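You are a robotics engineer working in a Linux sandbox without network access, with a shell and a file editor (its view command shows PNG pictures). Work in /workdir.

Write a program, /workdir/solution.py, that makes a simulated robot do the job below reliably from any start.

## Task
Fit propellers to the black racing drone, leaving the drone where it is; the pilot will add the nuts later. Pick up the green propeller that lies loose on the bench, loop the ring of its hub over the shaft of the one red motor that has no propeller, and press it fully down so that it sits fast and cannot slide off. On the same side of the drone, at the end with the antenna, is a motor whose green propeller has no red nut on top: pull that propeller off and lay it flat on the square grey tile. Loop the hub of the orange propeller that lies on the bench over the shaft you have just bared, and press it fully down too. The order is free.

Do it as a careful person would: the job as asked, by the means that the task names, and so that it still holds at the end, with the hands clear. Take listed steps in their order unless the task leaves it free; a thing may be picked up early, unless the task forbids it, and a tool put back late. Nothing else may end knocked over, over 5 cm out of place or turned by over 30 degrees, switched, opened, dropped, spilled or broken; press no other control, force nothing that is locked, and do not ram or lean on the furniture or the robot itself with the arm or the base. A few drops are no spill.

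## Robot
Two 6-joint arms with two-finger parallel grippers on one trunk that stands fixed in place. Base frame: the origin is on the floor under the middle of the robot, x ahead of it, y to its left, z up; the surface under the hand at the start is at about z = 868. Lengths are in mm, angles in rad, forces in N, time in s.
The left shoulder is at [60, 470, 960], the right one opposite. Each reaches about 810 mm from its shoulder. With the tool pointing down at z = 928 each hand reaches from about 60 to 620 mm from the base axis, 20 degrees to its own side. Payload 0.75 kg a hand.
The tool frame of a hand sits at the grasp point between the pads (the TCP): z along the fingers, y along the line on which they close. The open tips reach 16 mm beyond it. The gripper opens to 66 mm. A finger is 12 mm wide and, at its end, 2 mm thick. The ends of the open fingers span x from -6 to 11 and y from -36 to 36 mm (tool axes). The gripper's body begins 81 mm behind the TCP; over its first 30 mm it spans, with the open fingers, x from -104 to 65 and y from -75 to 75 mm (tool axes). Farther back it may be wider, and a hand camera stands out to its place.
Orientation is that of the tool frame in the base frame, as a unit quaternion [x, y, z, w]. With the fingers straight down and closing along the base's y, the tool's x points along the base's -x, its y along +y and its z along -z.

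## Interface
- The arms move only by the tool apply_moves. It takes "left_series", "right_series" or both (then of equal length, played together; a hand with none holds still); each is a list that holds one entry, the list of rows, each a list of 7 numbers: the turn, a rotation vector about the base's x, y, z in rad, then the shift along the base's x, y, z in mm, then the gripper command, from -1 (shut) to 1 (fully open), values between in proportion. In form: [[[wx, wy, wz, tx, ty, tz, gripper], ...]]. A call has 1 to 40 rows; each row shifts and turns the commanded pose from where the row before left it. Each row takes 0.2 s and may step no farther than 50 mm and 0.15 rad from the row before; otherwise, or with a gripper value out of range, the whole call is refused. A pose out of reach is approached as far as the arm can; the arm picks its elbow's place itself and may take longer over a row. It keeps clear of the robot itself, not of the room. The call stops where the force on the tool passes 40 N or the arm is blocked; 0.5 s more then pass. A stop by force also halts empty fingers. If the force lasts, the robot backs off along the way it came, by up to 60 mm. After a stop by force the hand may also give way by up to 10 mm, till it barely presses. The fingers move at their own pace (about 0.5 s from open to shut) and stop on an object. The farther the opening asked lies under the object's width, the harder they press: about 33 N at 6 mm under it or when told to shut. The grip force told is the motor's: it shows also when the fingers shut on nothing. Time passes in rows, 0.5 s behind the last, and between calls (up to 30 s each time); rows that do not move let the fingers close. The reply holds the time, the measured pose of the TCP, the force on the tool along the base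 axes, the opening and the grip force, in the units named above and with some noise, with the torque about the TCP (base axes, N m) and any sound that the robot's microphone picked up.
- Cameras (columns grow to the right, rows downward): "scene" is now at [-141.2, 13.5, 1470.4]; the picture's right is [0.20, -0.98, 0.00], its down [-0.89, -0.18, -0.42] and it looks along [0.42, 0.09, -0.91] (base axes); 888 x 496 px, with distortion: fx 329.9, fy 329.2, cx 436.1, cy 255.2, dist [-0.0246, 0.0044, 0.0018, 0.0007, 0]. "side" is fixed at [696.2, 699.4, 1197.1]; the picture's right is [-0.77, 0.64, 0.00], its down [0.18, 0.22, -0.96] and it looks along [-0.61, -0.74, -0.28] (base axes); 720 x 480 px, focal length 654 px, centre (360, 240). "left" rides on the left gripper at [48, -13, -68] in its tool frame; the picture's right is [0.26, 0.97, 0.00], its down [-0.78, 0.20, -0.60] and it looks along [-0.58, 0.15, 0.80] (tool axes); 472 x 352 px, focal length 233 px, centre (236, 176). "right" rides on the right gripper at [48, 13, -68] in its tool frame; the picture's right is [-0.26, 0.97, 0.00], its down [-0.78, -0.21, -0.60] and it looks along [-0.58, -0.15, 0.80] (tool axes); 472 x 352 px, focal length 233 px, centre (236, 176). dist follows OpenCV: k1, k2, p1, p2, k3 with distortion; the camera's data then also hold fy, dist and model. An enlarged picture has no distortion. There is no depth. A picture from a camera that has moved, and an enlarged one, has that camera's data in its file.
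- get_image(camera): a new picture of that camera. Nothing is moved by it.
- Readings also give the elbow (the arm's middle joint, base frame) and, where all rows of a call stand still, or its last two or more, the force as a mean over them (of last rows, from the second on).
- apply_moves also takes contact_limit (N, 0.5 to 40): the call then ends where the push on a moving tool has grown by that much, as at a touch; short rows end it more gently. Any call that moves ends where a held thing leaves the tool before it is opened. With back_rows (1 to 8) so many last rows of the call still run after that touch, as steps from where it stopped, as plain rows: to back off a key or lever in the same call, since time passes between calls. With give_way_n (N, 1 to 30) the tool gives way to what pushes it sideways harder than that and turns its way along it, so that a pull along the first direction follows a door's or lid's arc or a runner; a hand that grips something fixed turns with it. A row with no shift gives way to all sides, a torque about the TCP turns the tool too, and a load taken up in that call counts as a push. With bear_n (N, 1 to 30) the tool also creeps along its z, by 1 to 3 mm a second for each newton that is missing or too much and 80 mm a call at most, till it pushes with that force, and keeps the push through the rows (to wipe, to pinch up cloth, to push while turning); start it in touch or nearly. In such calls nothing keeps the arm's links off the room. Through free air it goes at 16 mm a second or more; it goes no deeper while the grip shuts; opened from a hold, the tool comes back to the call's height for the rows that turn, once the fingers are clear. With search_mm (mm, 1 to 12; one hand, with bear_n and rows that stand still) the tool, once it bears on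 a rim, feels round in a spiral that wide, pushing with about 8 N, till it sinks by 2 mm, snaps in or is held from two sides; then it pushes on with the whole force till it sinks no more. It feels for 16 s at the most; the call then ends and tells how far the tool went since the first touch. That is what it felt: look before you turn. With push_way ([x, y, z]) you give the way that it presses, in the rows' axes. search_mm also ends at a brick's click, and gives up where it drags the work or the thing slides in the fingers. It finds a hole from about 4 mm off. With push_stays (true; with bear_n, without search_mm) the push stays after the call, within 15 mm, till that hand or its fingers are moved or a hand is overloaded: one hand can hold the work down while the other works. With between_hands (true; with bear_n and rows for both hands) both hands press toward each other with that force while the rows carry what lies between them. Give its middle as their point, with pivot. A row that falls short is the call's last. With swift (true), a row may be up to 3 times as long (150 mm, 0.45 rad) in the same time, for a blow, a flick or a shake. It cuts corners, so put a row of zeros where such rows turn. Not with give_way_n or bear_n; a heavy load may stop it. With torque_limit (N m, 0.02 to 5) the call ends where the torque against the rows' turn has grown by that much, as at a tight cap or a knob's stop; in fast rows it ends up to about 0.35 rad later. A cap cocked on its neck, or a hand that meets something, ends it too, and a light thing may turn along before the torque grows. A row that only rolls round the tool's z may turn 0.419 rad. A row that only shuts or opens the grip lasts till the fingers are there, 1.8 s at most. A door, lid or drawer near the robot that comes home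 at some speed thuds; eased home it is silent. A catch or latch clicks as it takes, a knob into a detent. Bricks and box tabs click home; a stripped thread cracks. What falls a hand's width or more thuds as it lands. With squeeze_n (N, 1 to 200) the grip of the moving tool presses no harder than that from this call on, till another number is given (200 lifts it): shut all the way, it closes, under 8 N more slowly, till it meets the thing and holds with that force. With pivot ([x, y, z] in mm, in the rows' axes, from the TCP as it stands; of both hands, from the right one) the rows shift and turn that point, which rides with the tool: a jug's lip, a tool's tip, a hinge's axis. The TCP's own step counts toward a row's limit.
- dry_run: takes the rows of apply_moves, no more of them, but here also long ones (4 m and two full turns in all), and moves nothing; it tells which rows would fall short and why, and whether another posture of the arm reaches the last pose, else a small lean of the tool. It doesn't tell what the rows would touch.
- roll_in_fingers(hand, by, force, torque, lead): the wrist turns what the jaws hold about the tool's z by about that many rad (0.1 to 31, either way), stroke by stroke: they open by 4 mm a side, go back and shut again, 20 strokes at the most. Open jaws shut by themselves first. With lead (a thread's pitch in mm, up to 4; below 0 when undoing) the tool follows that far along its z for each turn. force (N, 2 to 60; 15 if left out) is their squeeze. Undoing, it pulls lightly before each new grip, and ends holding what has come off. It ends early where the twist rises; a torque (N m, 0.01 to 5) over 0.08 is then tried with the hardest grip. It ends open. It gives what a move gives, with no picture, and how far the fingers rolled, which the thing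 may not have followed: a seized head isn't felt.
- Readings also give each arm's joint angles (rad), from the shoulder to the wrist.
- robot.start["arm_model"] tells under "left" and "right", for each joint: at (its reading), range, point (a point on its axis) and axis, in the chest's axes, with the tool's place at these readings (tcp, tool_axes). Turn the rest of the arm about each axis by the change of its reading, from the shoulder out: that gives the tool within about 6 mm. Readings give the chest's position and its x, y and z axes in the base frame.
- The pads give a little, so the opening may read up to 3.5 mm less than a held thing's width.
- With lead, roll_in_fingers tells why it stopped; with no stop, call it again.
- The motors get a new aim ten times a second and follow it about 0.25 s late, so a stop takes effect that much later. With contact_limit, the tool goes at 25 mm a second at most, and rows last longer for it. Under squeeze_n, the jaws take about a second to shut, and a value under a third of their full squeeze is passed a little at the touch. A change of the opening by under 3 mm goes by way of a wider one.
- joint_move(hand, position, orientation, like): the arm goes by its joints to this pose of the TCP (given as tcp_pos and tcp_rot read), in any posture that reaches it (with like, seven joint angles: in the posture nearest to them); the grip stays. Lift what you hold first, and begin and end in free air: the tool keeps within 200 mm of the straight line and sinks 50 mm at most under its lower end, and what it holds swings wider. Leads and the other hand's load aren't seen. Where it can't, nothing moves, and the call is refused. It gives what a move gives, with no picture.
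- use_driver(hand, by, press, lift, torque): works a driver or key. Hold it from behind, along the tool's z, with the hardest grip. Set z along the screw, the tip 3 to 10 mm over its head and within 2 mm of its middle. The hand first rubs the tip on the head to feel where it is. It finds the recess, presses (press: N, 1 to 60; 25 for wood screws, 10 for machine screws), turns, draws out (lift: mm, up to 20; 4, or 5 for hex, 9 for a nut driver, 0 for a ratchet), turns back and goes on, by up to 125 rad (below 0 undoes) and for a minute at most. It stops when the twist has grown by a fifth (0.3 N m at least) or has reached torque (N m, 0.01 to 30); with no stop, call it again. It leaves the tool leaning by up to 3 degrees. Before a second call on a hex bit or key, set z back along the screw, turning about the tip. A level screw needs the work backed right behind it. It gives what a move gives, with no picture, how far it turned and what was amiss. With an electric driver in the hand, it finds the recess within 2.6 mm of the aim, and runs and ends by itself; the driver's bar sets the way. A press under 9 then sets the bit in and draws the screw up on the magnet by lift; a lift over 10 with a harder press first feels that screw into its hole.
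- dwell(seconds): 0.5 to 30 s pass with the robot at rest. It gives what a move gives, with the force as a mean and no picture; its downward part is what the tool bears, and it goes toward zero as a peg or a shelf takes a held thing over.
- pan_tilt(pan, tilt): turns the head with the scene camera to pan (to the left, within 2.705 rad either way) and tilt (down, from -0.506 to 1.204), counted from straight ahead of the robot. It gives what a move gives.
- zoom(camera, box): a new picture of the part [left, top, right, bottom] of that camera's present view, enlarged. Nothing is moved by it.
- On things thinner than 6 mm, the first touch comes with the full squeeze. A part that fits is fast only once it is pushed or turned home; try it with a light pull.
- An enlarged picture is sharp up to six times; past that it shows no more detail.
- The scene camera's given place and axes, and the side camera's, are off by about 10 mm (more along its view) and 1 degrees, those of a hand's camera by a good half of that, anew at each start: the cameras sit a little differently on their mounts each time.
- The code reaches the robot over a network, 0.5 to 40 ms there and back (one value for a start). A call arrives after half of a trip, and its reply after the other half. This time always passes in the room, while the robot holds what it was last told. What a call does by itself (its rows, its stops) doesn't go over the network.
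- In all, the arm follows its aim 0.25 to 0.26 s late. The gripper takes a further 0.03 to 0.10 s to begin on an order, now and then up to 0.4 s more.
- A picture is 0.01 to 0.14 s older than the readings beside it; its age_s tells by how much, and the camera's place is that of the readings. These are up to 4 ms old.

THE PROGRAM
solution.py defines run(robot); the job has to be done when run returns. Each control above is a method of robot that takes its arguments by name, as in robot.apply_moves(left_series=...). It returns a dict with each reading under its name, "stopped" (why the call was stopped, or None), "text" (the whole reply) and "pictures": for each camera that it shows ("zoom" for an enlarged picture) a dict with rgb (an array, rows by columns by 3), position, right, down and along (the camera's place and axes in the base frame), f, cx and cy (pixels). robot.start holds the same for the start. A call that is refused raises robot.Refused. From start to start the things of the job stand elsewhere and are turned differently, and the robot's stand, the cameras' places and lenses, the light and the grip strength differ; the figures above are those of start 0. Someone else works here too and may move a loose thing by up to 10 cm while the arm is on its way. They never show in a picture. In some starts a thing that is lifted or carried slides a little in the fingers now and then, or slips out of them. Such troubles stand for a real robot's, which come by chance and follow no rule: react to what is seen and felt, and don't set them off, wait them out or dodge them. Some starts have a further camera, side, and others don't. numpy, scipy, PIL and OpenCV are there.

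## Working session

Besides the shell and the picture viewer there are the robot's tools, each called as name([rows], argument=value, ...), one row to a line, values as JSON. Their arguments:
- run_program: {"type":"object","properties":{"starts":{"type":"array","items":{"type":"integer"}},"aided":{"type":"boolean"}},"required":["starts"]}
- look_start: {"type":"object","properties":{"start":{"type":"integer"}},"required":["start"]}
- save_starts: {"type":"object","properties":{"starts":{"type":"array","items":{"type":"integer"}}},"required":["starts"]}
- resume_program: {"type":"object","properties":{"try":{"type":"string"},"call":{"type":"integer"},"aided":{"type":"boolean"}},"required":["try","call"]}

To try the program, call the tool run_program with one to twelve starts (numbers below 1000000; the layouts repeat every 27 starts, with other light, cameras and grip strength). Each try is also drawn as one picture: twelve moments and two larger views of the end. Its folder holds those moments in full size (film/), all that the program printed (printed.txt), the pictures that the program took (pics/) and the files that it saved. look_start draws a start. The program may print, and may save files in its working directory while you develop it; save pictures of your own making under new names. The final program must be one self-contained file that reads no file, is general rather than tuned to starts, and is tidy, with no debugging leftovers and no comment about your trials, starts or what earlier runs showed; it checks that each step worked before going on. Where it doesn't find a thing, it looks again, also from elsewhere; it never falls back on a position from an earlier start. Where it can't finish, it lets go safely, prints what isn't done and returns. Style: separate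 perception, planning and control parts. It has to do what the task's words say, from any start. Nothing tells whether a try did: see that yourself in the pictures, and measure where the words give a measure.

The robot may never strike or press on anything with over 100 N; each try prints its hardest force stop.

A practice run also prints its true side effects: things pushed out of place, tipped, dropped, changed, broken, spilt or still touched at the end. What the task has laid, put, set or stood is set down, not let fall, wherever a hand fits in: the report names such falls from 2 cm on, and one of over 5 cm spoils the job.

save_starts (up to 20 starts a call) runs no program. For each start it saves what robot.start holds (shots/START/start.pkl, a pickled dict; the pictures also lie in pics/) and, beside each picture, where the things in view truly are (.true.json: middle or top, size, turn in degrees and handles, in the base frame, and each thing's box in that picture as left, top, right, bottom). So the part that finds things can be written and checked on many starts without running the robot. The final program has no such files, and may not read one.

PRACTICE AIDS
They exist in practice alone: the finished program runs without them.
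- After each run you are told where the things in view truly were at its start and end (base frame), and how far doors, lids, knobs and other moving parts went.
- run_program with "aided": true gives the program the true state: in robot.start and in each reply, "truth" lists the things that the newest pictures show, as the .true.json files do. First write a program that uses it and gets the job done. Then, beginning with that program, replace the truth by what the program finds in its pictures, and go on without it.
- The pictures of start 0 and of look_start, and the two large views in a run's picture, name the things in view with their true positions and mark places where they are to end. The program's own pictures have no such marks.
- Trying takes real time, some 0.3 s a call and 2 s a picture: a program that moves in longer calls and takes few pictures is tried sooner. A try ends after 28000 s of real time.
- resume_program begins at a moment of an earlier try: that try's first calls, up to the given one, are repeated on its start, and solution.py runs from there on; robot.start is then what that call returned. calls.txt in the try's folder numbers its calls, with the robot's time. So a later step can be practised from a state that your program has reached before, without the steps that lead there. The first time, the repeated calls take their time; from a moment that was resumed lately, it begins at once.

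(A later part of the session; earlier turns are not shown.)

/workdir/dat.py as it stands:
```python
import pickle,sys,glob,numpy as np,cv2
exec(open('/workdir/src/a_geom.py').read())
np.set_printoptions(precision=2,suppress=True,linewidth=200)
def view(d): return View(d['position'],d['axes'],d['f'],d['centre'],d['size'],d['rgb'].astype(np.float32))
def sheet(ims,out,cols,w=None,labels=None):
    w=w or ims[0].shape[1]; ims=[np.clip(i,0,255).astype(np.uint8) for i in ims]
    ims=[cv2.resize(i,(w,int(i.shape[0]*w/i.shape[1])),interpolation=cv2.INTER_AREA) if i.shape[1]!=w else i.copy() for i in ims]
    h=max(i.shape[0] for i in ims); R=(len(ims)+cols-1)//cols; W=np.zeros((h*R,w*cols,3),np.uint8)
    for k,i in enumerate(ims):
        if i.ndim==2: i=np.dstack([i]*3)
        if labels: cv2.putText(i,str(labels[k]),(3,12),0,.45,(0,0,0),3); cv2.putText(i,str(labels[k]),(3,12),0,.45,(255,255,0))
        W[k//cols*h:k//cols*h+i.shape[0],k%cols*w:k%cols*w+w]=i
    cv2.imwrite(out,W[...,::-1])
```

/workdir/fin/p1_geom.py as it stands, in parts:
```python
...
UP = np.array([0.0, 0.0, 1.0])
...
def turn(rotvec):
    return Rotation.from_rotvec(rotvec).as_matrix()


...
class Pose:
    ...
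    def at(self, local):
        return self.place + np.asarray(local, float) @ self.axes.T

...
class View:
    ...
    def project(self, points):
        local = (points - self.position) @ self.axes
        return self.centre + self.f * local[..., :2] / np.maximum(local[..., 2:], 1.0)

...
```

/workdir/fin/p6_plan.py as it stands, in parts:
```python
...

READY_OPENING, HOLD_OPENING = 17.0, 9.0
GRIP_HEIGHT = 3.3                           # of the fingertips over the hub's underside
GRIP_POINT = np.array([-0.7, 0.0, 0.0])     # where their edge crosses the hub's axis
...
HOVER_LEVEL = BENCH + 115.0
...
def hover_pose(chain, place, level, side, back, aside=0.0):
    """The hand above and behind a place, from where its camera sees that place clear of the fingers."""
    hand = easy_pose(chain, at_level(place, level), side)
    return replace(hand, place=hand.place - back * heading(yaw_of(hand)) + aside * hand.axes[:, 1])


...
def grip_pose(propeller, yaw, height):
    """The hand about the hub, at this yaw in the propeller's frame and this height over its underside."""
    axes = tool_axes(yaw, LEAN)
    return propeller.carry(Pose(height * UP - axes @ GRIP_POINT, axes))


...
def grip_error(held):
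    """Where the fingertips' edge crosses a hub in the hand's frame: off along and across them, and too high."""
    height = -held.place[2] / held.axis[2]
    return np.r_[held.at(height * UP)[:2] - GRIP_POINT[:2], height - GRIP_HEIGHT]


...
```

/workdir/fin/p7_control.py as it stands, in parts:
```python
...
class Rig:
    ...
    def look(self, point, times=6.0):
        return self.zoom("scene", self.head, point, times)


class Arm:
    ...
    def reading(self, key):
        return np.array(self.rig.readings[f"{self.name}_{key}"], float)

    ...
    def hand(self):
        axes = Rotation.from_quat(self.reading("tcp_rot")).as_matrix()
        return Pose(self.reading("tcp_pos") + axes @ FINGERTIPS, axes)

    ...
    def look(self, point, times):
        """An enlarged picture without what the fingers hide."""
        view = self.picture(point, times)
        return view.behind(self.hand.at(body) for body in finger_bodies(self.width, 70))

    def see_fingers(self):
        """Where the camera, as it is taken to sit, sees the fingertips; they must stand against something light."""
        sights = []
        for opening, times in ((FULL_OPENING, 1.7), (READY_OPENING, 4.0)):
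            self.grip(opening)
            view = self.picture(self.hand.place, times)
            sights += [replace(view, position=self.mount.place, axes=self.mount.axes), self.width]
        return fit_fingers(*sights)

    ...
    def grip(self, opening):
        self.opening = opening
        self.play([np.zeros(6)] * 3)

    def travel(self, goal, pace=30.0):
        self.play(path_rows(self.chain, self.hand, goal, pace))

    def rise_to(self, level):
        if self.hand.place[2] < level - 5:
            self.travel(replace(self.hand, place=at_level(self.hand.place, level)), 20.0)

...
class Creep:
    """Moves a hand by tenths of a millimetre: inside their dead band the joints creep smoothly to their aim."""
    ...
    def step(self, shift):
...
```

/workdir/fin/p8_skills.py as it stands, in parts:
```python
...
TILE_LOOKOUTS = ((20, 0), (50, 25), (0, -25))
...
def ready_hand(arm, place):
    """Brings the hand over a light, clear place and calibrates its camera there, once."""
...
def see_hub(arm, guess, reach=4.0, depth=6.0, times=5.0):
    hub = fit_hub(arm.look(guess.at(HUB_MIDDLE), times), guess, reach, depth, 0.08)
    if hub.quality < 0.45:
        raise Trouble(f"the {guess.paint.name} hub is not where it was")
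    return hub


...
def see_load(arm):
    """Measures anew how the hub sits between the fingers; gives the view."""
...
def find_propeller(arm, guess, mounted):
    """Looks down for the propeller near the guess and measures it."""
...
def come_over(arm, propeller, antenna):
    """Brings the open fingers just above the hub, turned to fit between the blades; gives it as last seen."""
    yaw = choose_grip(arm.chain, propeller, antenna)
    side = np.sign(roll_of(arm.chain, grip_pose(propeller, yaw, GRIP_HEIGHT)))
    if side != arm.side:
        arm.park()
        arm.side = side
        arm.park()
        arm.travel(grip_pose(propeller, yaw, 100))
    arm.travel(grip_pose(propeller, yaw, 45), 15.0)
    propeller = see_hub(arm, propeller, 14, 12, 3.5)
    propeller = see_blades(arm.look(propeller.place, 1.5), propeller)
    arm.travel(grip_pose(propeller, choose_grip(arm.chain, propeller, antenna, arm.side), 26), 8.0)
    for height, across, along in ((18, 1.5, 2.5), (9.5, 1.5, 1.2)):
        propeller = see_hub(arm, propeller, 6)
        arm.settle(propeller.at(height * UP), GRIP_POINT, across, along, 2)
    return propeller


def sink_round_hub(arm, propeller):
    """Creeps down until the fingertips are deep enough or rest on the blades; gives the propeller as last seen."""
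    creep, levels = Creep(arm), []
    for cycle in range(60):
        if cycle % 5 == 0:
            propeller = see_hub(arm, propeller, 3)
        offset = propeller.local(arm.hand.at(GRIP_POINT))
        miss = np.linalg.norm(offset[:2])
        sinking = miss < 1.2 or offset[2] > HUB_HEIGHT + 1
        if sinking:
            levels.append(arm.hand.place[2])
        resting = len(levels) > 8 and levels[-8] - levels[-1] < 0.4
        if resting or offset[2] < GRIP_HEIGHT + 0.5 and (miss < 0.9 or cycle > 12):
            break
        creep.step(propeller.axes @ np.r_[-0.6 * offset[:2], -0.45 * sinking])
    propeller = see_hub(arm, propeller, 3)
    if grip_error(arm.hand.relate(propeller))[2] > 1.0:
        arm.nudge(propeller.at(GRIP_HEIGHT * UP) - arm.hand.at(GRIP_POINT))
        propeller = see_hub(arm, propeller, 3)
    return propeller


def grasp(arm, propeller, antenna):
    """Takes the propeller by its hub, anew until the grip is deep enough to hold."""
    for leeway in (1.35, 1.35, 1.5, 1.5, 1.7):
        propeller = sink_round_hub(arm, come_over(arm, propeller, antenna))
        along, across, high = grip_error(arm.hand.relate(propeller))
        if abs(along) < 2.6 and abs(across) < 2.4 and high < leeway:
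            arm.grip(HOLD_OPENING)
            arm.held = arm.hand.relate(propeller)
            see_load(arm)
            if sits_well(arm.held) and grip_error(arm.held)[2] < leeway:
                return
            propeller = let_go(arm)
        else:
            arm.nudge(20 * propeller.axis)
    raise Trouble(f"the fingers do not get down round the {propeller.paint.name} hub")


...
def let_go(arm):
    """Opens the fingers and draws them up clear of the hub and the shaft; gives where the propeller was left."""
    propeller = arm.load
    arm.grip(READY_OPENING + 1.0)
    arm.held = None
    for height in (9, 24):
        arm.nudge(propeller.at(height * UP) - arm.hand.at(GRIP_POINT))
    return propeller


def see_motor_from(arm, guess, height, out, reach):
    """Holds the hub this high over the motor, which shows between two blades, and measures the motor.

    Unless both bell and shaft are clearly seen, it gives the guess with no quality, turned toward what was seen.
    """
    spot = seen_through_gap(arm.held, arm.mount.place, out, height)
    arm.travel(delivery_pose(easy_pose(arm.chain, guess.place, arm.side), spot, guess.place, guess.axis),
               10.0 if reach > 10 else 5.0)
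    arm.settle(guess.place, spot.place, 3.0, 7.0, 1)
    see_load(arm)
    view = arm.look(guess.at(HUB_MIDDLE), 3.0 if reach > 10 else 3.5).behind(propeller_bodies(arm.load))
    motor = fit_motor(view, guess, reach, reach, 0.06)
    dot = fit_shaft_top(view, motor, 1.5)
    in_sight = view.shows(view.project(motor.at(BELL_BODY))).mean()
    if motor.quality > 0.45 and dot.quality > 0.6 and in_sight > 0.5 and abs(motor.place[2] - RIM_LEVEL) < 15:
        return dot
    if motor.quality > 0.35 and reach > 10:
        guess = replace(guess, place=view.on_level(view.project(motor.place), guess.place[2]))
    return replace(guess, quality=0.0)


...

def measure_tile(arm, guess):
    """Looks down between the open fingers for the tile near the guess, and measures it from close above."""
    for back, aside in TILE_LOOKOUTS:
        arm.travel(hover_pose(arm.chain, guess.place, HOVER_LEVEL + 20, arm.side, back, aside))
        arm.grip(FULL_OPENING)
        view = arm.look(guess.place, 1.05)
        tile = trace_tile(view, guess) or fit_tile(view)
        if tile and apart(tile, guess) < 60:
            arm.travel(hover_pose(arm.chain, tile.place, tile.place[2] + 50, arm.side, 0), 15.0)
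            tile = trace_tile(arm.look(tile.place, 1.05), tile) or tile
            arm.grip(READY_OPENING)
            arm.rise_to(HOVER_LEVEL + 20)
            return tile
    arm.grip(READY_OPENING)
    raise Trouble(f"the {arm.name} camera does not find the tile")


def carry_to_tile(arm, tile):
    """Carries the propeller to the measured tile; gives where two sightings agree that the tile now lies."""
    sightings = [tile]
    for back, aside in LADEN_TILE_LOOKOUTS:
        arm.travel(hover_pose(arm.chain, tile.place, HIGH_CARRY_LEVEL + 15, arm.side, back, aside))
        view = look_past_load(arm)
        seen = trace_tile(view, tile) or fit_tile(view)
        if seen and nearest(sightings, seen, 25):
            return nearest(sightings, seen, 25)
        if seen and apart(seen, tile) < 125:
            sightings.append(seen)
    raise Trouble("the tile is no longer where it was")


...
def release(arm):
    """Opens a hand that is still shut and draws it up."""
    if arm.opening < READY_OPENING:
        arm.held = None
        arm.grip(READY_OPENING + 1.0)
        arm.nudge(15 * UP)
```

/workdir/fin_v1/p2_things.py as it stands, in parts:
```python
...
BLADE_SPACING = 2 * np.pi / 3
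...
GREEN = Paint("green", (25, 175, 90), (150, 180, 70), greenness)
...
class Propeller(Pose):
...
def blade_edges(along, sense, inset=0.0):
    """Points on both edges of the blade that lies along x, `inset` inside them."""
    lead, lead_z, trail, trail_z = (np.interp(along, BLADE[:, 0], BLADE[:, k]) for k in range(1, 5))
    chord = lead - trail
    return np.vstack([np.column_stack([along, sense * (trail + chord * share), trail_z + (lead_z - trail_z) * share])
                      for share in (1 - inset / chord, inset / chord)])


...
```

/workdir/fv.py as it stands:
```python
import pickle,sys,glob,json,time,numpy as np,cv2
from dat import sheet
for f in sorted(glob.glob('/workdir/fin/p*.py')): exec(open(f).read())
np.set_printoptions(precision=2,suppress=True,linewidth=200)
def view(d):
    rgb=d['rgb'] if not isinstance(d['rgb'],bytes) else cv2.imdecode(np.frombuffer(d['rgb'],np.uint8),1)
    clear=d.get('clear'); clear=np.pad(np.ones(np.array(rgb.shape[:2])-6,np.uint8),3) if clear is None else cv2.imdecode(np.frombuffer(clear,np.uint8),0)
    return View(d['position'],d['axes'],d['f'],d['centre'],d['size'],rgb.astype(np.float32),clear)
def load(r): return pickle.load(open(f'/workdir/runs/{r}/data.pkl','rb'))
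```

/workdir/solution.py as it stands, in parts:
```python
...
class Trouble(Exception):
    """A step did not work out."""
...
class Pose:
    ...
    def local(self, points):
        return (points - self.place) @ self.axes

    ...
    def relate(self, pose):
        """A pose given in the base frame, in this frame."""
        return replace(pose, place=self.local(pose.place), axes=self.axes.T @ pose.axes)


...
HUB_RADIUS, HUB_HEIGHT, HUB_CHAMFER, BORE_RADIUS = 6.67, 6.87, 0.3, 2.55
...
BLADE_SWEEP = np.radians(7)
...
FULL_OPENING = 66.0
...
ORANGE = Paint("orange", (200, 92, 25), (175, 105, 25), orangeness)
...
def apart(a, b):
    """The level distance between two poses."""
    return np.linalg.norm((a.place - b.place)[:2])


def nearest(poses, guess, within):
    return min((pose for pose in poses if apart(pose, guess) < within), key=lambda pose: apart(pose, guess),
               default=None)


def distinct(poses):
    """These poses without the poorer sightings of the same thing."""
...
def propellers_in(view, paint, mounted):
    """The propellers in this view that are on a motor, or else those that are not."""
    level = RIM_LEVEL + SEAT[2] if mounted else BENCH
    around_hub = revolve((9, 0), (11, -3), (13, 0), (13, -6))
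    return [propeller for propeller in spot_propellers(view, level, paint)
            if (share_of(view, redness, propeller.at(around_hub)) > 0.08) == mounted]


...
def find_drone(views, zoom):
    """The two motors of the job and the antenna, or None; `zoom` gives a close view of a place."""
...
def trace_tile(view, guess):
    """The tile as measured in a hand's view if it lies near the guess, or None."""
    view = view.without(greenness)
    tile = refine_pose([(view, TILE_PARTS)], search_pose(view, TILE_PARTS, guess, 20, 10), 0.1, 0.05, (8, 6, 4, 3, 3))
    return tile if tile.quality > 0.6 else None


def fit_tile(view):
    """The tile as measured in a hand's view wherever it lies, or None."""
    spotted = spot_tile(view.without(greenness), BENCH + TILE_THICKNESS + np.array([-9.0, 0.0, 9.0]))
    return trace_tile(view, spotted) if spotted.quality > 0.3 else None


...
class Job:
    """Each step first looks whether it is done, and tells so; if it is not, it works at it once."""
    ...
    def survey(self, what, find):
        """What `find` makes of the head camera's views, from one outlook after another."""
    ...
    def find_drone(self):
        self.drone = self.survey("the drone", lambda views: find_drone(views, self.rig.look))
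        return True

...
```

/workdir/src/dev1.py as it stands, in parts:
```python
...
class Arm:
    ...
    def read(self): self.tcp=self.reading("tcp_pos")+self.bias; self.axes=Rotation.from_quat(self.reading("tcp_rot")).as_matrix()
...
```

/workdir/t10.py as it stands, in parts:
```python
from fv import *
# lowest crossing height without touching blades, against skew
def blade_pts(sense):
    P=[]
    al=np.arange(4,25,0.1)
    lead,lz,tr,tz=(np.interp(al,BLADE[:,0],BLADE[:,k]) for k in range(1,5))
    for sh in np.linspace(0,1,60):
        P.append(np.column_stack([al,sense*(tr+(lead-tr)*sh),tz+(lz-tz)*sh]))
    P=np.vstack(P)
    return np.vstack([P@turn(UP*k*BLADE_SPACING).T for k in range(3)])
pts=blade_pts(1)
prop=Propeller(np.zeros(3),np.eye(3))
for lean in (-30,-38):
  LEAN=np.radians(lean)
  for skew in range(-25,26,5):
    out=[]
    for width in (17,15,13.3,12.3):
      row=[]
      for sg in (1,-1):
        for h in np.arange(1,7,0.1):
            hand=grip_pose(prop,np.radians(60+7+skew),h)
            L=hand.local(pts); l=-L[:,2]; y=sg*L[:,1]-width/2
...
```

View /workdir/v/a.jpg

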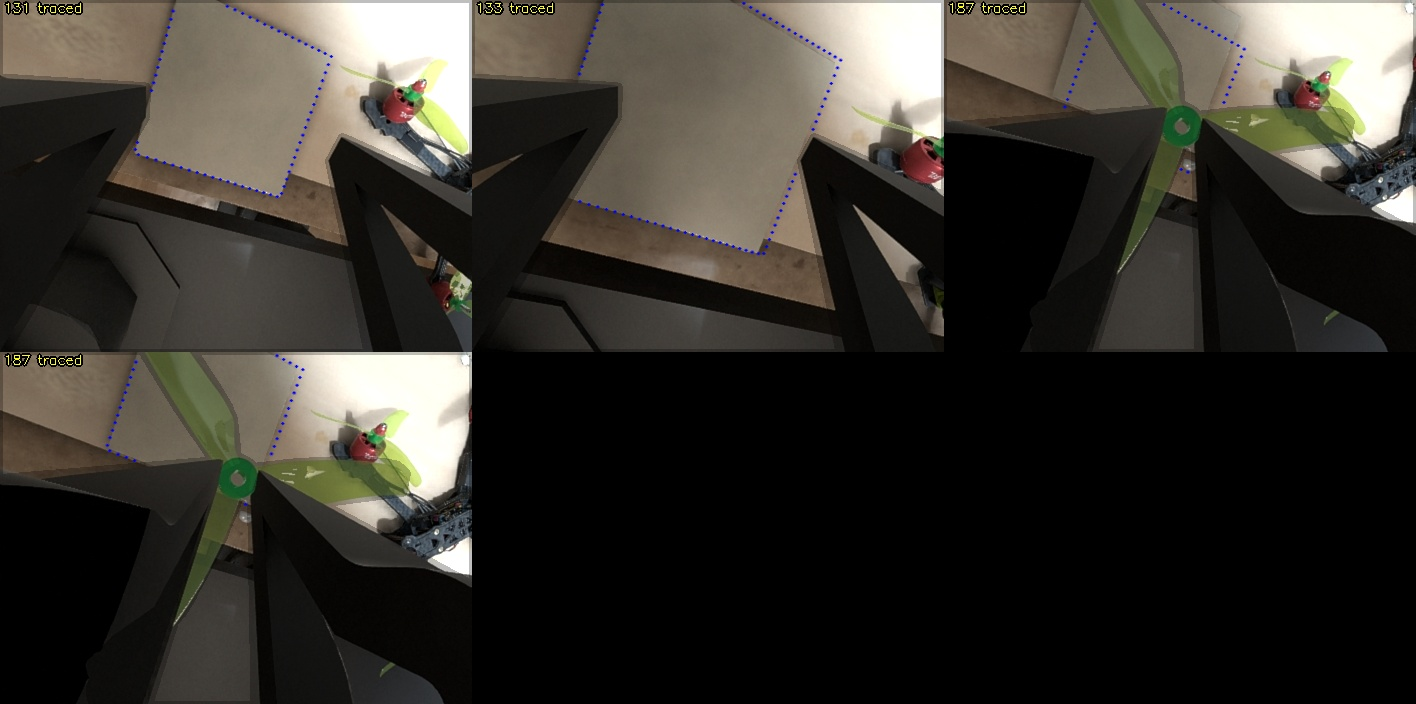

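```bash
cd /workdir; cat > gs.sh <<'EOF'
#!/bin/sh
for r in "$@"; do echo $r; grep -E "GRASP|roll|SUNK|load err|blades|LIFT|PULL_OFF" runs/$r/log.txt | awk '/blades/{b=$3" s"$5} /roll/{r=$3} /SUNK/{if(w)print s,"| roll",r,"| not shut"; s=$0; w=1; next} /load err/{if(w){print s, "|", b, "roll", r, "|", $0; w=0}}' | sed 's/load err//; s/  */ /g'| cut -c1-150; done
EOF
chmod +x gs.sh; ./gs.sh 027_start5 027_start13 027_start4; grep -h -E "  motor|ring moved|FIND_MOTOR|LOOP_OVER" runs/027_start*/log.txt | awk '/FIND_MOTOR/{p=1} p{printf "%s ", $0; if(/ring/||/FIND/||/LOOP/)print ""} /LOOP_OVER/{p=0}' | grep -v -e FIND -e LOOP| sed 's/  */ /g' | cut -c1-130
```

```text
027_start5
#75 SUNK [0.24 0.15 0.57] | 179.5 s-1 roll -59 | #77 [1.07 0.14 0.77] tilt [33.2 -2.1] w 12.4 15.1
#218 SUNK [ 0.05 -0.24 0.69] | 119.5 s1 roll 11 | #220 [0.56 0.04 0.93] tilt [30. -0.7] w 12.0 13.3
#284 SUNK [-2.57 0.93 1.7 ] | roll -29 | not shut
#337 SUNK [1.12 0.7 1. ] | 60.5 s1 roll -29 | #339 [1.7 0.09 1.52] tilt [35.1 -1.8] w 12.4 15.0
#396 SUNK [-1.01 0.48 0.83] | 178.5 s1 roll -31 | #398 [ 2.15 -0.22 2.72] tilt [33.1 -4.6] w 11.8 13.6
#424 SUNK [-1.13 -0.46 0.66] | -65.0 s1 roll -34 | #426 [0.74 0.1 1.56] tilt [33.3 -1.9] w 12.2 15.6
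#478 SUNK [-0.12 0.2 0.52] | 47.5 s1 roll -41 | #480 [0.61 0.14 1.04] tilt [32.7 -2.3] w 12.4 13.7
027_start13
#68 SUNK [-0.05 0.31 0.63] | 178.5 s-1 roll -61 | #70 [ 1.28 -0.21 1.14] tilt [31.3 1.1] w 12.2 14.8
#199 SUNK [-0.21 -0.16 0.88] | 122.5 s1 roll 11 | #201 [0.28 0.01 1.31] tilt [31.4 -0.1] w 12.2 13.7
#287 SUNK [ 0.02 -0.16 0.56] | 59.5 s1 roll -30 | #289 [ 0.19 -0.06 0.55] tilt [30.1 1.5] w 12.4 14.3
027_start4
#47 SUNK [-0.64 0.88 0.88] | 61.0 s-1 roll -58 | #49 [-0.35 0.21 0.9 ] tilt [31.7 -3. ] w 12.2 16.8
#172 SUNK [0.31 0.1 0.47] | 116.5 s1 roll 11 | #174 [ 1.03 -0.17 0.87] tilt [25.4 1.2] w 12.2 16.2
#238 SUNK [-2.24 0.87 0.24] | -179.0 s1 roll -26 | #240 [-1.09 -0.05 0.51] tilt [31.6 2.9] w 12.2 17.8
#80 motor [223.78 145.23 900.13] tilt [ 0.4 -2.6] q 0.68 #80 ring moved [ 0. -0.1 -0. ] q 0.65 
#83 motor [224.06 144.25 900.31] tilt [ 0.6 -2.7] q 0.61 #83 ring moved [-0. -0.05 -0. ] q 0.76 
#298 motor [341.04 27.17 897.96] tilt [-0.1 -3.3] q 0.66 #298 ring moved [-0.05 -0.05 -0. ] q 0.68 
#301 motor [341.27 26.71 896.56] tilt [-0.4 -3.6] q 0.58 #301 ring moved [0. 0. 0.] q 0.79 
#72 motor [234.77 80.8 892.73] tilt [0.6 0.9] q 0.64 #72 ring moved [0. 0. 0.] q 0.77 
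#76 motor [235.21 80.53 893.56] tilt [0.4 0.9] q 0.61 #76 ring moved [0. 0. 0.] q 0.87 
#343 motor [350.45 -38.02 893.34] tilt [0.3 0.5] q 0.68 #343 ring moved [0. 0. 0.] q 0.80 
#347 motor [350.46 -37.9 893.31] tilt [0.5 0.6] q 0.67 #347 ring moved [ 0. -0.05 0. ] q 0.89 
#59 motor [178.38 86.42 897.34] tilt [ 0.4 -0.4] q 0.71 #59 ring moved [0. 0. 0.] q 0.80 
#63 motor [178.5 86.31 897.18] tilt [ 0.4 -0.4] q 0.69 #63 ring moved [0. 0. 0.] q 0.86 
#249 motor [290.54 -30.62 894.12] tilt [ 0.5 -0.5] q 0.62 #249 ring moved [0. 0. 0.] q 0.83 
#252 motor [290.86 -30.88 895. ] tilt [ 0.9 -0.2] q 0.56 #252 ring moved [-0.1 -0.1 0. ] q 0.90 
#87 motor [227.84 141.1 903.04] tilt [ 0.4 -2.2] q 0.75 #87 ring moved [-0. -0.05 -0. ] q 0.73 
#90 motor [227.41 141.6 902.07] tilt [ 0.5 -2.3] q 0.69 #90 ring moved [0. 0. 0.] q 0.76 
#489 motor [341.4 23.14 899.92] tilt [-0.3 -2.3] q 0.56 #489 ring moved [0. 0. 0.] q 0.75 
#493 motor [341.26 21.98 901.91] tilt [ 0. -2.3] q 0.70 #493 ring moved [0. 0. 0.] q 0.84 
```

```bash
cd /workdir && awk '{n=substr($1,2)+0} n>=262 && n<=285' runs/027_start5/log.txt | cut -c1-100; cat > t13.py <<'EOF'
from fv import *
ims=[];L=[]
for run,nb,nh in (('027_start5',75,75),('027_start5',337,337),('027_start5',396,396),('027_start5',478,478),('027_start13',287,287),('027_start13',68,68)):
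    D=load(run); ks=list(D)
    kh=[k for k in ks if int(k.split()[1])==nh and 'hub' in k][-1]
    kb=[k for k in ks if int(k.split()[1])<nh and 'blades' in k][-1]
    v=view(D[kh]); d=D[kh]; p=Propeller(d['place'],d['pax'],0,GREEN,D[kb]['sense'])
    im=np.clip(cv2.resize(v.rgb,None,fx=1.3,fy=1.3)*1.5,0,255).astype(np.uint8)
    for k in range(3):
        for q in v.project(p.at(blade_edges(np.arange(5.5,25,.7),p.sense)@turn(UP*k*BLADE_SPACING).T))*1.3:
            cv2.circle(im,tuple(np.round(q).astype(int).tolist()),2,(0,0,255),-1)
    ims.append(im);L.append(run+' '+kh)
sheet(ims,'v/a.jpg',3,613,labels=L)
EOF
python t13.py
```

```text
#262   travel right [ 398. -224.  912.] miss [-3.2  1.4 -2.8] rot 0.9
#263   hub [ 395.19 -224.8   867.58] tilt [-1.  -1.6] q 0.66
#264   blades 60.5 sense 1 q 0.92
#264   roll -29
#265   travel right [ 395. -225.  894.] miss [1.7 0.2 1.6] rot 0.4
#266   hub [ 394.65 -225.24  868.51] tilt [-1.3 -2.1] q 0.62
#267     nudge [-2.2 -0.6 -8.7] got [-0.2 -0.5 -8.3] F [3.5 2.  7. ]
#268     nudge [-2.  -0.1 -0.4] got [-2.9 -0.3 -1.3] F [-3.8 -6.3 -1.4]
#269   hub [ 394.55 -225.6   868.81] tilt [-1.1 -2. ] q 0.63
#270     nudge [ 1.   0.2 -7.3] got [ 2.4  1.2 -6.8] F [1.2 3.3 6.8]
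#271     nudge [-1.4 -1.  -0.5] got [-3.4 -1.6 -1.6] F [-4.8 -6.7 -3.3]
#271 SINK_ROUND_HUB t=401
#272   hub [ 394.22 -225.71  868.43] tilt [-0.8 -1.7] q 0.62
#273     creep [ 1.   0.3 -0.4] z 878.1
#274     creep [ 0.8  0.1 -0.4] z 878.4
#275     creep [ 0.5 -0.1 -0.4] z 878.6
#276     creep [ 0.3 -0.1 -0.4] z 878.7
#277     creep [ 0.2 -0.2 -0.5] z 878.8
#278   hub [ 394.25 -225.72  868.48] tilt [-0.6 -1.9] q 0.63
#279     creep [ 0.2 -0.2 -0.5] z 878.6
#280     creep [ 0.3 -0.1 -0.5] z 878.4
#281     creep [ 0.3  0.  -0.4] z 878.4
#282   hub [ 394.16 -225.3   868.62] tilt [-0.4 -1.9] q 0.61
#283     nudge [ 0.2  0.9 -6.1] got [ 2.2  1.5 -3.3] F [0.9 1.8 7.6]
#284   hub [ 394.05 -225.76  868.35] tilt [-0.3 -1.7] q 0.62
#284   SUNK [-2.57  0.93  1.7 ]
#285     nudge [-0.1 -0.6 20. ] got [-0.  -1.4 17.9] F [ -0.1   0.2 -10.3]
#285   roll -29
```

View /workdir/v/a.jpg

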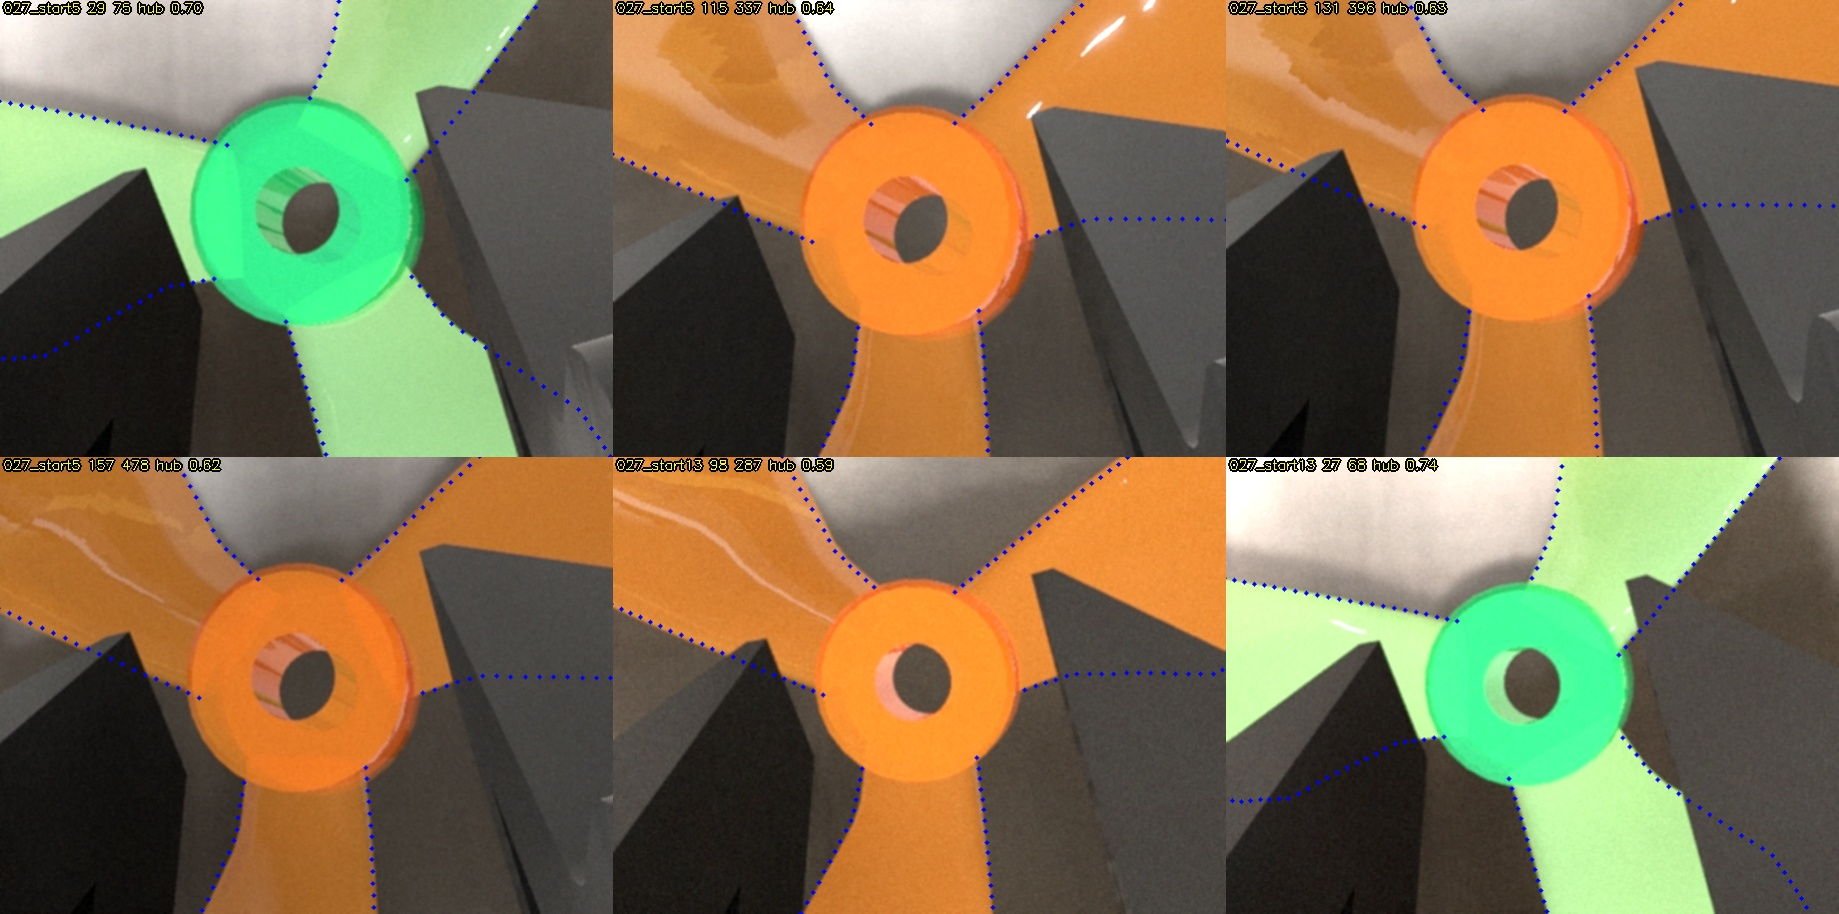

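```bash
cd /workdir && awk '{n=substr($1,2)+0} n>=292 && n<=480' runs/027_start5/log.txt | grep -E "creep|nudge|SUNK|SINK|  hub" | sed -E 's/^#[0-9]+ +//; s/creep \[ *([-0-9.]+) +([-0-9.]+) +([-0-9.]+) *\] z 8/c(\1,\2)/; s/hub \[ *([-0-9.]+) +([-0-9.]+) +([-0-9.]+) *\].*/H\3/; s/  */ /g' | tr '\n' ' ' | sed 's/SINK_ROUND_HUB/\nSINK/g' | cut -c1-1300
```

```text
H868.35 nudge [-1.2 -0.6 -7.6] got [ 0. 0.2 -6.5] F [1.1 2.8 7. ] 
SINK t=432 H868.19 c(-0.7,-0.7)78.6 c(-0.4,-0.7)78.1 c(-0.1,-0.6)77.4 c(0.1,-0.3)77.0 c(0.1,-0.2)76.7 H868.13 c(0.2,-0.2)76.4 c(-0.2,0.5)76.2 c(-0.1,0.5)76.0 c(0.,0.3)75.5 c(0.1,0.)75.4 H868.07 c(0.1,0.1)75.4 c(-0.,-0.1)75.4 c(-0.1,-0.1)75.1 c(-0.1,0.)74.9 c(-0.,0.2)74.8 H868.15 c(0.,0.1)74.5 c(0.,0.2)74.7 c(0.2,0.2)74.6 c(0.1,0.1)74.6 c(-0.1,0.1)74.4 H868.48 c(-0.2,0.1)74.2 c(-0.2,0.2)74.1 c(0.2,-0.8)73.7 c(0.4,-0.7)73.4 c(0.6,-0.7)73.3 H868.34 c(0.6,-0.8)73.1 c(0.6,-0.7)72.9 c(0.6,-0.7)72.8 c(0.7,-0.7)72.6 c(0.8,-0.5)72.6 H868.34 c(0.7,-0.6)72.7 c(0.6,-0.5)72.7 c(0.5,-0.4)72.7 c(0.5,-0.4)72.6 c(0.4,-0.5)72.4 H868.25 H868.29 SUNK [1.12 0.7 1. ] H868.19 H868.19 H868.21 nudge [ 0.8 -0.4 4.6] got [-0.3 -1. 3.7] F [ 0.2 -0.2 -11.1] nudge [ 1.6 0.2 15.9] got [ 2.6 0.1 16.8] F [ 1. 1.1 -10.5] H867.91 H868.6 nudge [ -5.9 -0.5 -23.7] got [ -4.7 0.7 -23.4] F [1.1 1. 6.6] nudge [-1.2 -1.2 -0.3] got [-3.2 -1.8 -1.9] F [-4.2 -4.8 -5.2] H868.76 nudge [ 1.7 0.4 -6.8] got [ 4.4 0.1 -5.2] F [0.5 2.5 7.3] nudge [-2.6 0.3 -1.5] got [-1.6 1.3 -0.5] F [4.6 1.6 3.1] 
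SINK t=534 H868.37 c(-0.6,-0.6)78.9 c(-0.1,-0.3)78.4 c(0.,-0.1)78.0 c(-0.1,0.3)77.8 c(-0.1,0.3)77.6 H868.37 c(-0.2,0.3)77.3 c(-0.2,0.4)77.1 c(-0.1,0.4)76.9 c(-0.1,0.4)76.8 c(-0.1,0.4)76.0 H868.31 c(-0.3,0.2)75.7 c(-0.2,0.2)75.7 c(-0.,-0.1)75.4 c(-0.1,-0.2)75.2 c(-0.,-0.)74.9 H868.22 c(0.1,0.)74.7 c(0.1,0.1)74.6 c(0.1,0.1)74.6 c(-0.,0.)74.5 c(-0.1,0.)74.3 H868.24 c(-0.,0.1)74.2 c(-0.,-0.)74.1 c(-0.,-0.)74.1 c(-0.2,0.)73.9 c(-0.1,0.)73.7 H868.4 c(-0.,0.2)73.4 c(0.1,0.2)73.4 c(0.1,0.1)73.4 c(-0.,0.1)73.3 c(-0.,0.1)73.3 H868.26 c(0.2,-0.3)73.2 c(0.2,-0.2)73.0 c(0.3,-0.1)73.0 c(0.3,-0.1)73.1 H868.33 nudge [ 0.3 -0.3 -1.1] got [2.1 0.2 0.4] F [1.6 4.5 8.3] H868.4 SUNK [-1.01 0.48 0.83] H868.4 H868.43 H868.43 nudge [1.1 0.5 3.4] got [-3.6 -1. -1.9] F [-4.7 -5.3 -5.4] nudge [ 4.7 1.7 20.3] got [ 3.6 3.2 18.9] F [ -0.4 -0.3 -11.1] H867.69 H868.08 nudge [ -4.4 -2.2 -23.9] got [ -3. -1.6 -24.9] F [1.4 1.6 7.7] nudge [-1.4 -0.6 1. ] got [-3. -1.4 -0.5] F [-4.3 -5.3 -5.9] H868.48 nudge [ 1.5 0.2 -6.6] got [ 2.5 2. -6. ] F [1. 3.3 7.8] nudge [-1.1 -1.8 -0.6] got [-3.2 -2.7 -1.9] F [-4.9 -4.3 -5.7] 
SINK t=637 H868.27 c(1.1,0.5)77.6 c(0.5,0.2)78.3 c(0.4,0.)78.7 c(0.1,-0.1)79.2 c(-0.2,0.)79.2 H868.1 c(-0.1,0.2)79.3 c(-0.,0.2)79.4 c(-0.,0.2)79.6 H868.07 nudge [-0.1 0.5 -7.8] got [ 0.8 0. -6.7] F [1.3 1.4 8.5] H867.91 SUNK [-1.13 -0.46 0.66] H867.56 H867.54 H867.58 nudge [ 0.1 -0.1 3.8] got [-4.2 -1.8 -1.6] F [-1.7 -4.2 -7. ] nudge [ 4.3 1.5 20.4] got [ 5.3 3.4 20.1] F [ -0.1 1. -11.1] H867.28 H867.56 nudge [ -4.7 -1.6 -27. ] got [ -3.2 0. -26.5] F [1.7 1.9 6.5] nudge [-1.5 -1.6 -0.5] got [-2.9 -1.9 -1.6] F [ 0.2 0.1 -4.1] H868.06 nudge [ 0.7 -0.2 -6.9] got [ 2.1 -0.1 -6.1] F [0.9 2.7 7.1] 
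SINK t=675 H867.9 c(-0.9,-0.1)78.0 c(-0.7,0.1)77.5 c(-0.4,0.2)76.9 c(-0.4,0.4)76.7 c(-0.4,0.4)76.5 H867.51 c(-0.2,0.3)76.3 c(0.4,-0.)76.2 c(0.3,0.1)75.9 c(0.3,0.4)74.6 c(0.2,0.3)74.6 H867.58 c(-0.1,0.1)74.4 c(-0.1,-0.)74.3 c(-0.1,-0.)74.2 c(0.,-0.)73.9 c(0.1,0.1)73.9 H867.85 c(-0.1,0.2)73.7 c(-0.1,0.2)73.5 c(-0.2,-0.1)73.5 c(-0.2,-0.1)73.3 c(-0.1,-0.1)73.1 H867.83 c(0.,-0.1)72.7 c(0.3,0.)72.5 c(0.3,0.)72.5 c(0.2,-0.)72.5 c(0.1,-0.1)72.3 H867.68 c(-0.1,-0.1)72.1 c(-0.2,0.)72.1 c(-0.2,0.)72.0 c(-0.2,0.1)72.0 c(-0.3,-0.)72.0 H867.59 c(-0.1,-0.1)71.9 c(-0.,-0.1)71.9 H867.64 SUNK [-0.12 0.2 0.52] H867.64 H867.68 H867.66 
```

```bash
cd /workdir && sed -i 's/for lean in (-30,-38):/for lean in (-30,):/; s/range(-25,26,5)/range(-15,16,5)/; s/for width in (17,15,13.3,12.3)/for width in (40,32,26,22,19,17)/; s/np.arange(4,25,0.1)/np.arange(4,60,0.2)/; s/np.arange(1,7,0.1)/np.arange(0,9,0.1)/' t10.py && python t10.py; grep -h -A3 LET_GO runs/027_start*/log.txt runs/025_start[0-3]/log.txt | grep -A1 "grip 18" | grep nudge | cut -c1-90
```

```text
-30 skew -15 ['0.0/0.0', '0.0/6.0', '0.9/5.8', '1.6/5.6', '2.1/5.4', '2.6/5.3']
-30 skew -10 ['0.4/0.0', '0.9/0.0', '1.6/5.1', '2.1/5.0', '2.6/4.9', '3.0/4.8']
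-30 skew -5 ['1.4/0.0', '1.7/0.0', '2.2/0.0', '2.7/4.4', '3.1/4.4', '3.4/4.4']
-30 skew 0 ['2.4/0.0', '2.5/0.0', '2.8/0.0', '3.3/0.0', '3.5/3.8', '3.8/3.9']
-30 skew 5 ['3.3/0.0', '3.3/0.0', '3.5/0.0', '3.8/0.0', '4.0/0.0', '4.2/3.4']
-30 skew 10 ['4.1/0.0', '4.1/0.0', '3.9/0.0', '4.2/0.0', '4.4/0.0', '4.6/2.9']
-30 skew 15 ['5.0/0.0', '5.0/0.0', '4.6/0.0', '4.5/0.0', '4.7/1.5', '4.8/2.5']
#134     nudge [0.8 0.7 5.8] got [ 0.2 -0.2  3.1] F [ -3.4 -17.4  -3. ]
#228     nudge [-0.   1.2  4.7] got [-3.8  2.3  0.7] F [  0.9  -0.2 -11.6]
#383     nudge [0.  0.2 5.8] got [-0.7 -1.   4.1] F [ -4.8 -11.9  -3.9]
#132     nudge [0.6 0.1 4.9] got [-0.4 -1.6  1.7] F [ -2.7 -14.8  -3.5]
#210     nudge [0.  0.7 5.7] got [-2.9 -0.3  4.2] F [  2.4  -0.7 -12.3]
#405     nudge [0.7 0.5 5.7] got [-1.8  0.1  1.8] F [ -4.9 -10.3  -3.8]
#109     nudge [-1.1 -0.6  2.1] got [-1.2 -3.  -1.8] F [ -1.  -14.3  -4.6]
#199     nudge [-0.3  0.8  5.1] got [-4.3  3.1  3. ] F [  1.8   0.7 -12.7]
#328     nudge [0.2 0.1 4.5] got [-1.9 -3.4 -1.5] F [-1.8 -6.2 -5.1]
#161     nudge [0.9 0.1 5.8] got [-0.6 -1.7  2.4] F [ -3.1 -17.2  -2.7]
#246     nudge [-0.1  0.4  4.3] got [-5.   1.7 -1.8] F [-2.1  0.7 -9.4]
#341     nudge [ 0.8 -0.4  4.6] got [-0.3 -1.   3.7] F [  0.2  -0.2 -11.1]
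#400     nudge [1.1 0.5 3.4] got [-3.6 -1.  -1.9] F [-4.7 -5.3 -5.4]
#428     nudge [ 0.1 -0.1  3.8] got [-4.2 -1.8 -1.6] F [-1.7 -4.2 -7. ]
#564     nudge [ 0.6 -0.2  4.7] got [-0.4 -2.   1.1] F [ -6.7 -11.3  -3.2]
#180     nudge [0.6 0.4 5.1] got [-0.4 -0.9  2.5] F [ -2.9 -11.7  -2.4]
#235     nudge [-1.7 -1.   6.5] got [-2.6 -0.3  6.5] F [ 2.2 -1.  -9.8]
#306     nudge [ 0.7 -0.7  6.8] got [-0.7 -0.3  6.4] F [  3.1   0.2 -11.6]
#348     nudge [ 1.  -0.3  4.4] got [-3.  -2.7 -0.1] F [ 1.5  0.2 -9.3]
#465     nudge [0.6 1.1 5.3] got [-2.1 -0.3  0.7] F [-3.1 -9.6 -2.5]
#140     nudge [-0.8  0.5  5.9] got [-0.2 -0.8  3.4] F [ -4.6 -25.9  -3.1]
#226     nudge [-0.6  0.1  4.4] got [-4.6 -0.6 -1.8] F [-2.8  1.1 -7.6]
#282     nudge [2.1 0.8 4.7] got [ 0.6 -0.1  3.5] F [-4.4 -3.9 -8. ]
#459     nudge [-1.7  0.3  5.8] got [-1.3 -1.6  4.3] F [ -5.2 -13.8  -3.5]
#160     nudge [-0.5  1.   6. ] got [-0.  -1.1  3.1] F [ -5.  -18.5  -2.1]
#242     nudge [-1.6 -0.4  4.9] got [-5.6  0.7  1.9] F [  0.3   1.5 -10.4]
#364     nudge [1.1 0.6 6.4] got [-1.2 -0.8  3.1] F [ -7.9 -11.5  -3.4]
#191     nudge [0.4 0.3 5.7] got [-1.3 -0.3  4.4] F [ -2.3 -16.1  -2.6]
#268     nudge [ 0.  -0.1  6.1] got [-2.7 -0.1  3.8] F [  3.5   0.8 -12.6]
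#404     nudge [0.9 0.7 5.6] got [-1.5  0.7  2.1] F [ -5.7 -11.5  -3.4]
```

```bash
cd /workdir && cat > ed.py <<'EOF'
def sub(f, a, b):
    f='/workdir/fin/'+f; s=open(f).read(); assert s.count(a)==1, (f, a[:60], s.count(a)); open(f,'w').write(s.replace(a,b))
def between(f, start, end, new):
    f='/workdir/fin/'+f; s=open(f).read(); i=s.index(start); j=s.index(end,i) if end else len(s); open(f,'w').write(s[:i]+new+s[j:])
EOF
python - <<'EOF'
from ed import *
sub('p6_plan.py','READY_OPENING, HOLD_OPENING = 17.0, 9.0','HOLD_OPENING, NEAR_OPENING, READY_OPENING, CLEAR_OPENING = 9.0, 17.0, 22.0, 26.0')
sub('p7_control.py','(READY_OPENING, 4.0)','(NEAR_OPENING, 4.0)')
f='p8_skills.py'
sub(f,'''    arm.travel(grip_pose(propeller, yaw, 45), 15.0)
''','''    arm.opening = READY_OPENING
    arm.travel(grip_pose(propeller, yaw, 45), 15.0)
''')
between(f,'def sink_round_hub','def grasp(','''def sink_round_hub(arm, propeller):
    """Creeps down until the fingertips are deep enough or rest on the blades; gives the propeller as last seen."""
    creep, levels = Creep(arm), []
    for cycle in range(100):
        if cycle % 5 == 0:
            propeller = see_hub(arm, propeller, 3)
        offset = propeller.local(arm.hand.at(GRIP_POINT))
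        miss = np.linalg.norm(offset[:2])
        deep = offset[2] < GRIP_HEIGHT + SINK
        if offset[2] < HUB_HEIGHT - 1.5:
            levels.append(arm.hand.place[2])
        resting = len(levels) > 12 and levels[-12] - levels[-1] < 0.3
        if resting or deep and miss < 0.9:
            break
        sinking = not deep and (miss < 1.5 or offset[2] > HUB_HEIGHT + 1)
        creep.step(propeller.axes @ np.r_[-0.6 * offset[:2], -0.45 * sinking])
    return see_hub(arm, propeller, 3)


SINK = 0.5
''')
sub(f,'''    arm.grip(READY_OPENING + 1.0)
    arm.held = None
    for''','''    arm.grip(CLEAR_OPENING)
    arm.held = None
    for''')
sub(f,'''    if arm.opening < READY_OPENING:
        arm.held = None
        arm.grip(READY_OPENING + 1.0)''','''    if arm.opening == HOLD_OPENING:
        arm.held = None
        arm.grip(CLEAR_OPENING)''')
sub(f,'dot.quality > 0.6 and in_sight','dot.quality > 0.5 and in_sight')
between(f,'def measure_tile','def carry_to_tile','''def measure_tile(arm, guess):
    """Looks down between the open fingers for the tile near the guess, and measures it from close above."""
    arm.grip(FULL_OPENING)
    for back, aside in TILE_LOOKOUTS:
        arm.travel(hover_pose(arm.chain, guess.place, HOVER_LEVEL + 20, arm.side, back, aside))
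        view = arm.look(guess.place, 1.05)
        tile = trace_tile(view, guess) or fit_tile(view)
        if tile and apart(tile, guess) < 60:
            arm.travel(hover_pose(arm.chain, tile.place, tile.place[2] + 50, arm.side, 0), 15.0)
            tile = trace_tile(arm.look(tile.place, 1.05), tile)
            arm.rise_to(HOVER_LEVEL + 20)
            if tile:
                arm.grip(READY_OPENING)
                return tile
    raise Trouble(f"the {arm.name} camera does not find the tile")


''')
EOF
cat > exp1.py <<'EOF'

def _exp(robot):
    global READY_OPENING, SINK, BLADE_SWEEP
    job = Job(robot); job.find_drone()
    M = dict(A=(17, .5, 7), D=(22, .5, 7), E=(22, 0, 7), F=(22, 0, 13), G=(22, 0, 1), H=(26, -.4, 7))
    for paint, motor, modes in ((ORANGE, job.drone.rear, 'DEFGHDEFGH'), (GREEN, job.drone.front, 'DEFGH')):
        guess, _ = job.survey("p", lambda views: (nearest(distinct(f for v in views for f in propellers_in(v, paint, False)), motor, np.inf), 0))
        arm = job.rig.arms[1]; ready_hand(arm, guess.place)
        p = find_propeller(arm, guess, False)
        for mode in modes:
            READY_OPENING, SINK, sw = M[mode]; BLADE_SWEEP = np.radians(sw)
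            try:
                p = sink_round_hub(arm, come_over(arm, p, job.drone.antenna))
                e0 = grip_error(arm.hand.relate(p))
                arm.grip(9)
                arm.held = arm.hand.relate(p); see_load(arm)
                print(paint.name[0], mode, e0.round(1), grip_error(arm.held).round(1), arm.width, arm.reading('finger_force'))
                p = let_go(arm)
            except Trouble as t:
                print(mode, t); release(arm); p = find_propeller(arm, p, False)
_run = _exp
EOF
./mk.sh && cat exp1.py >> solution.py
```

```text
1583 solution.py
```

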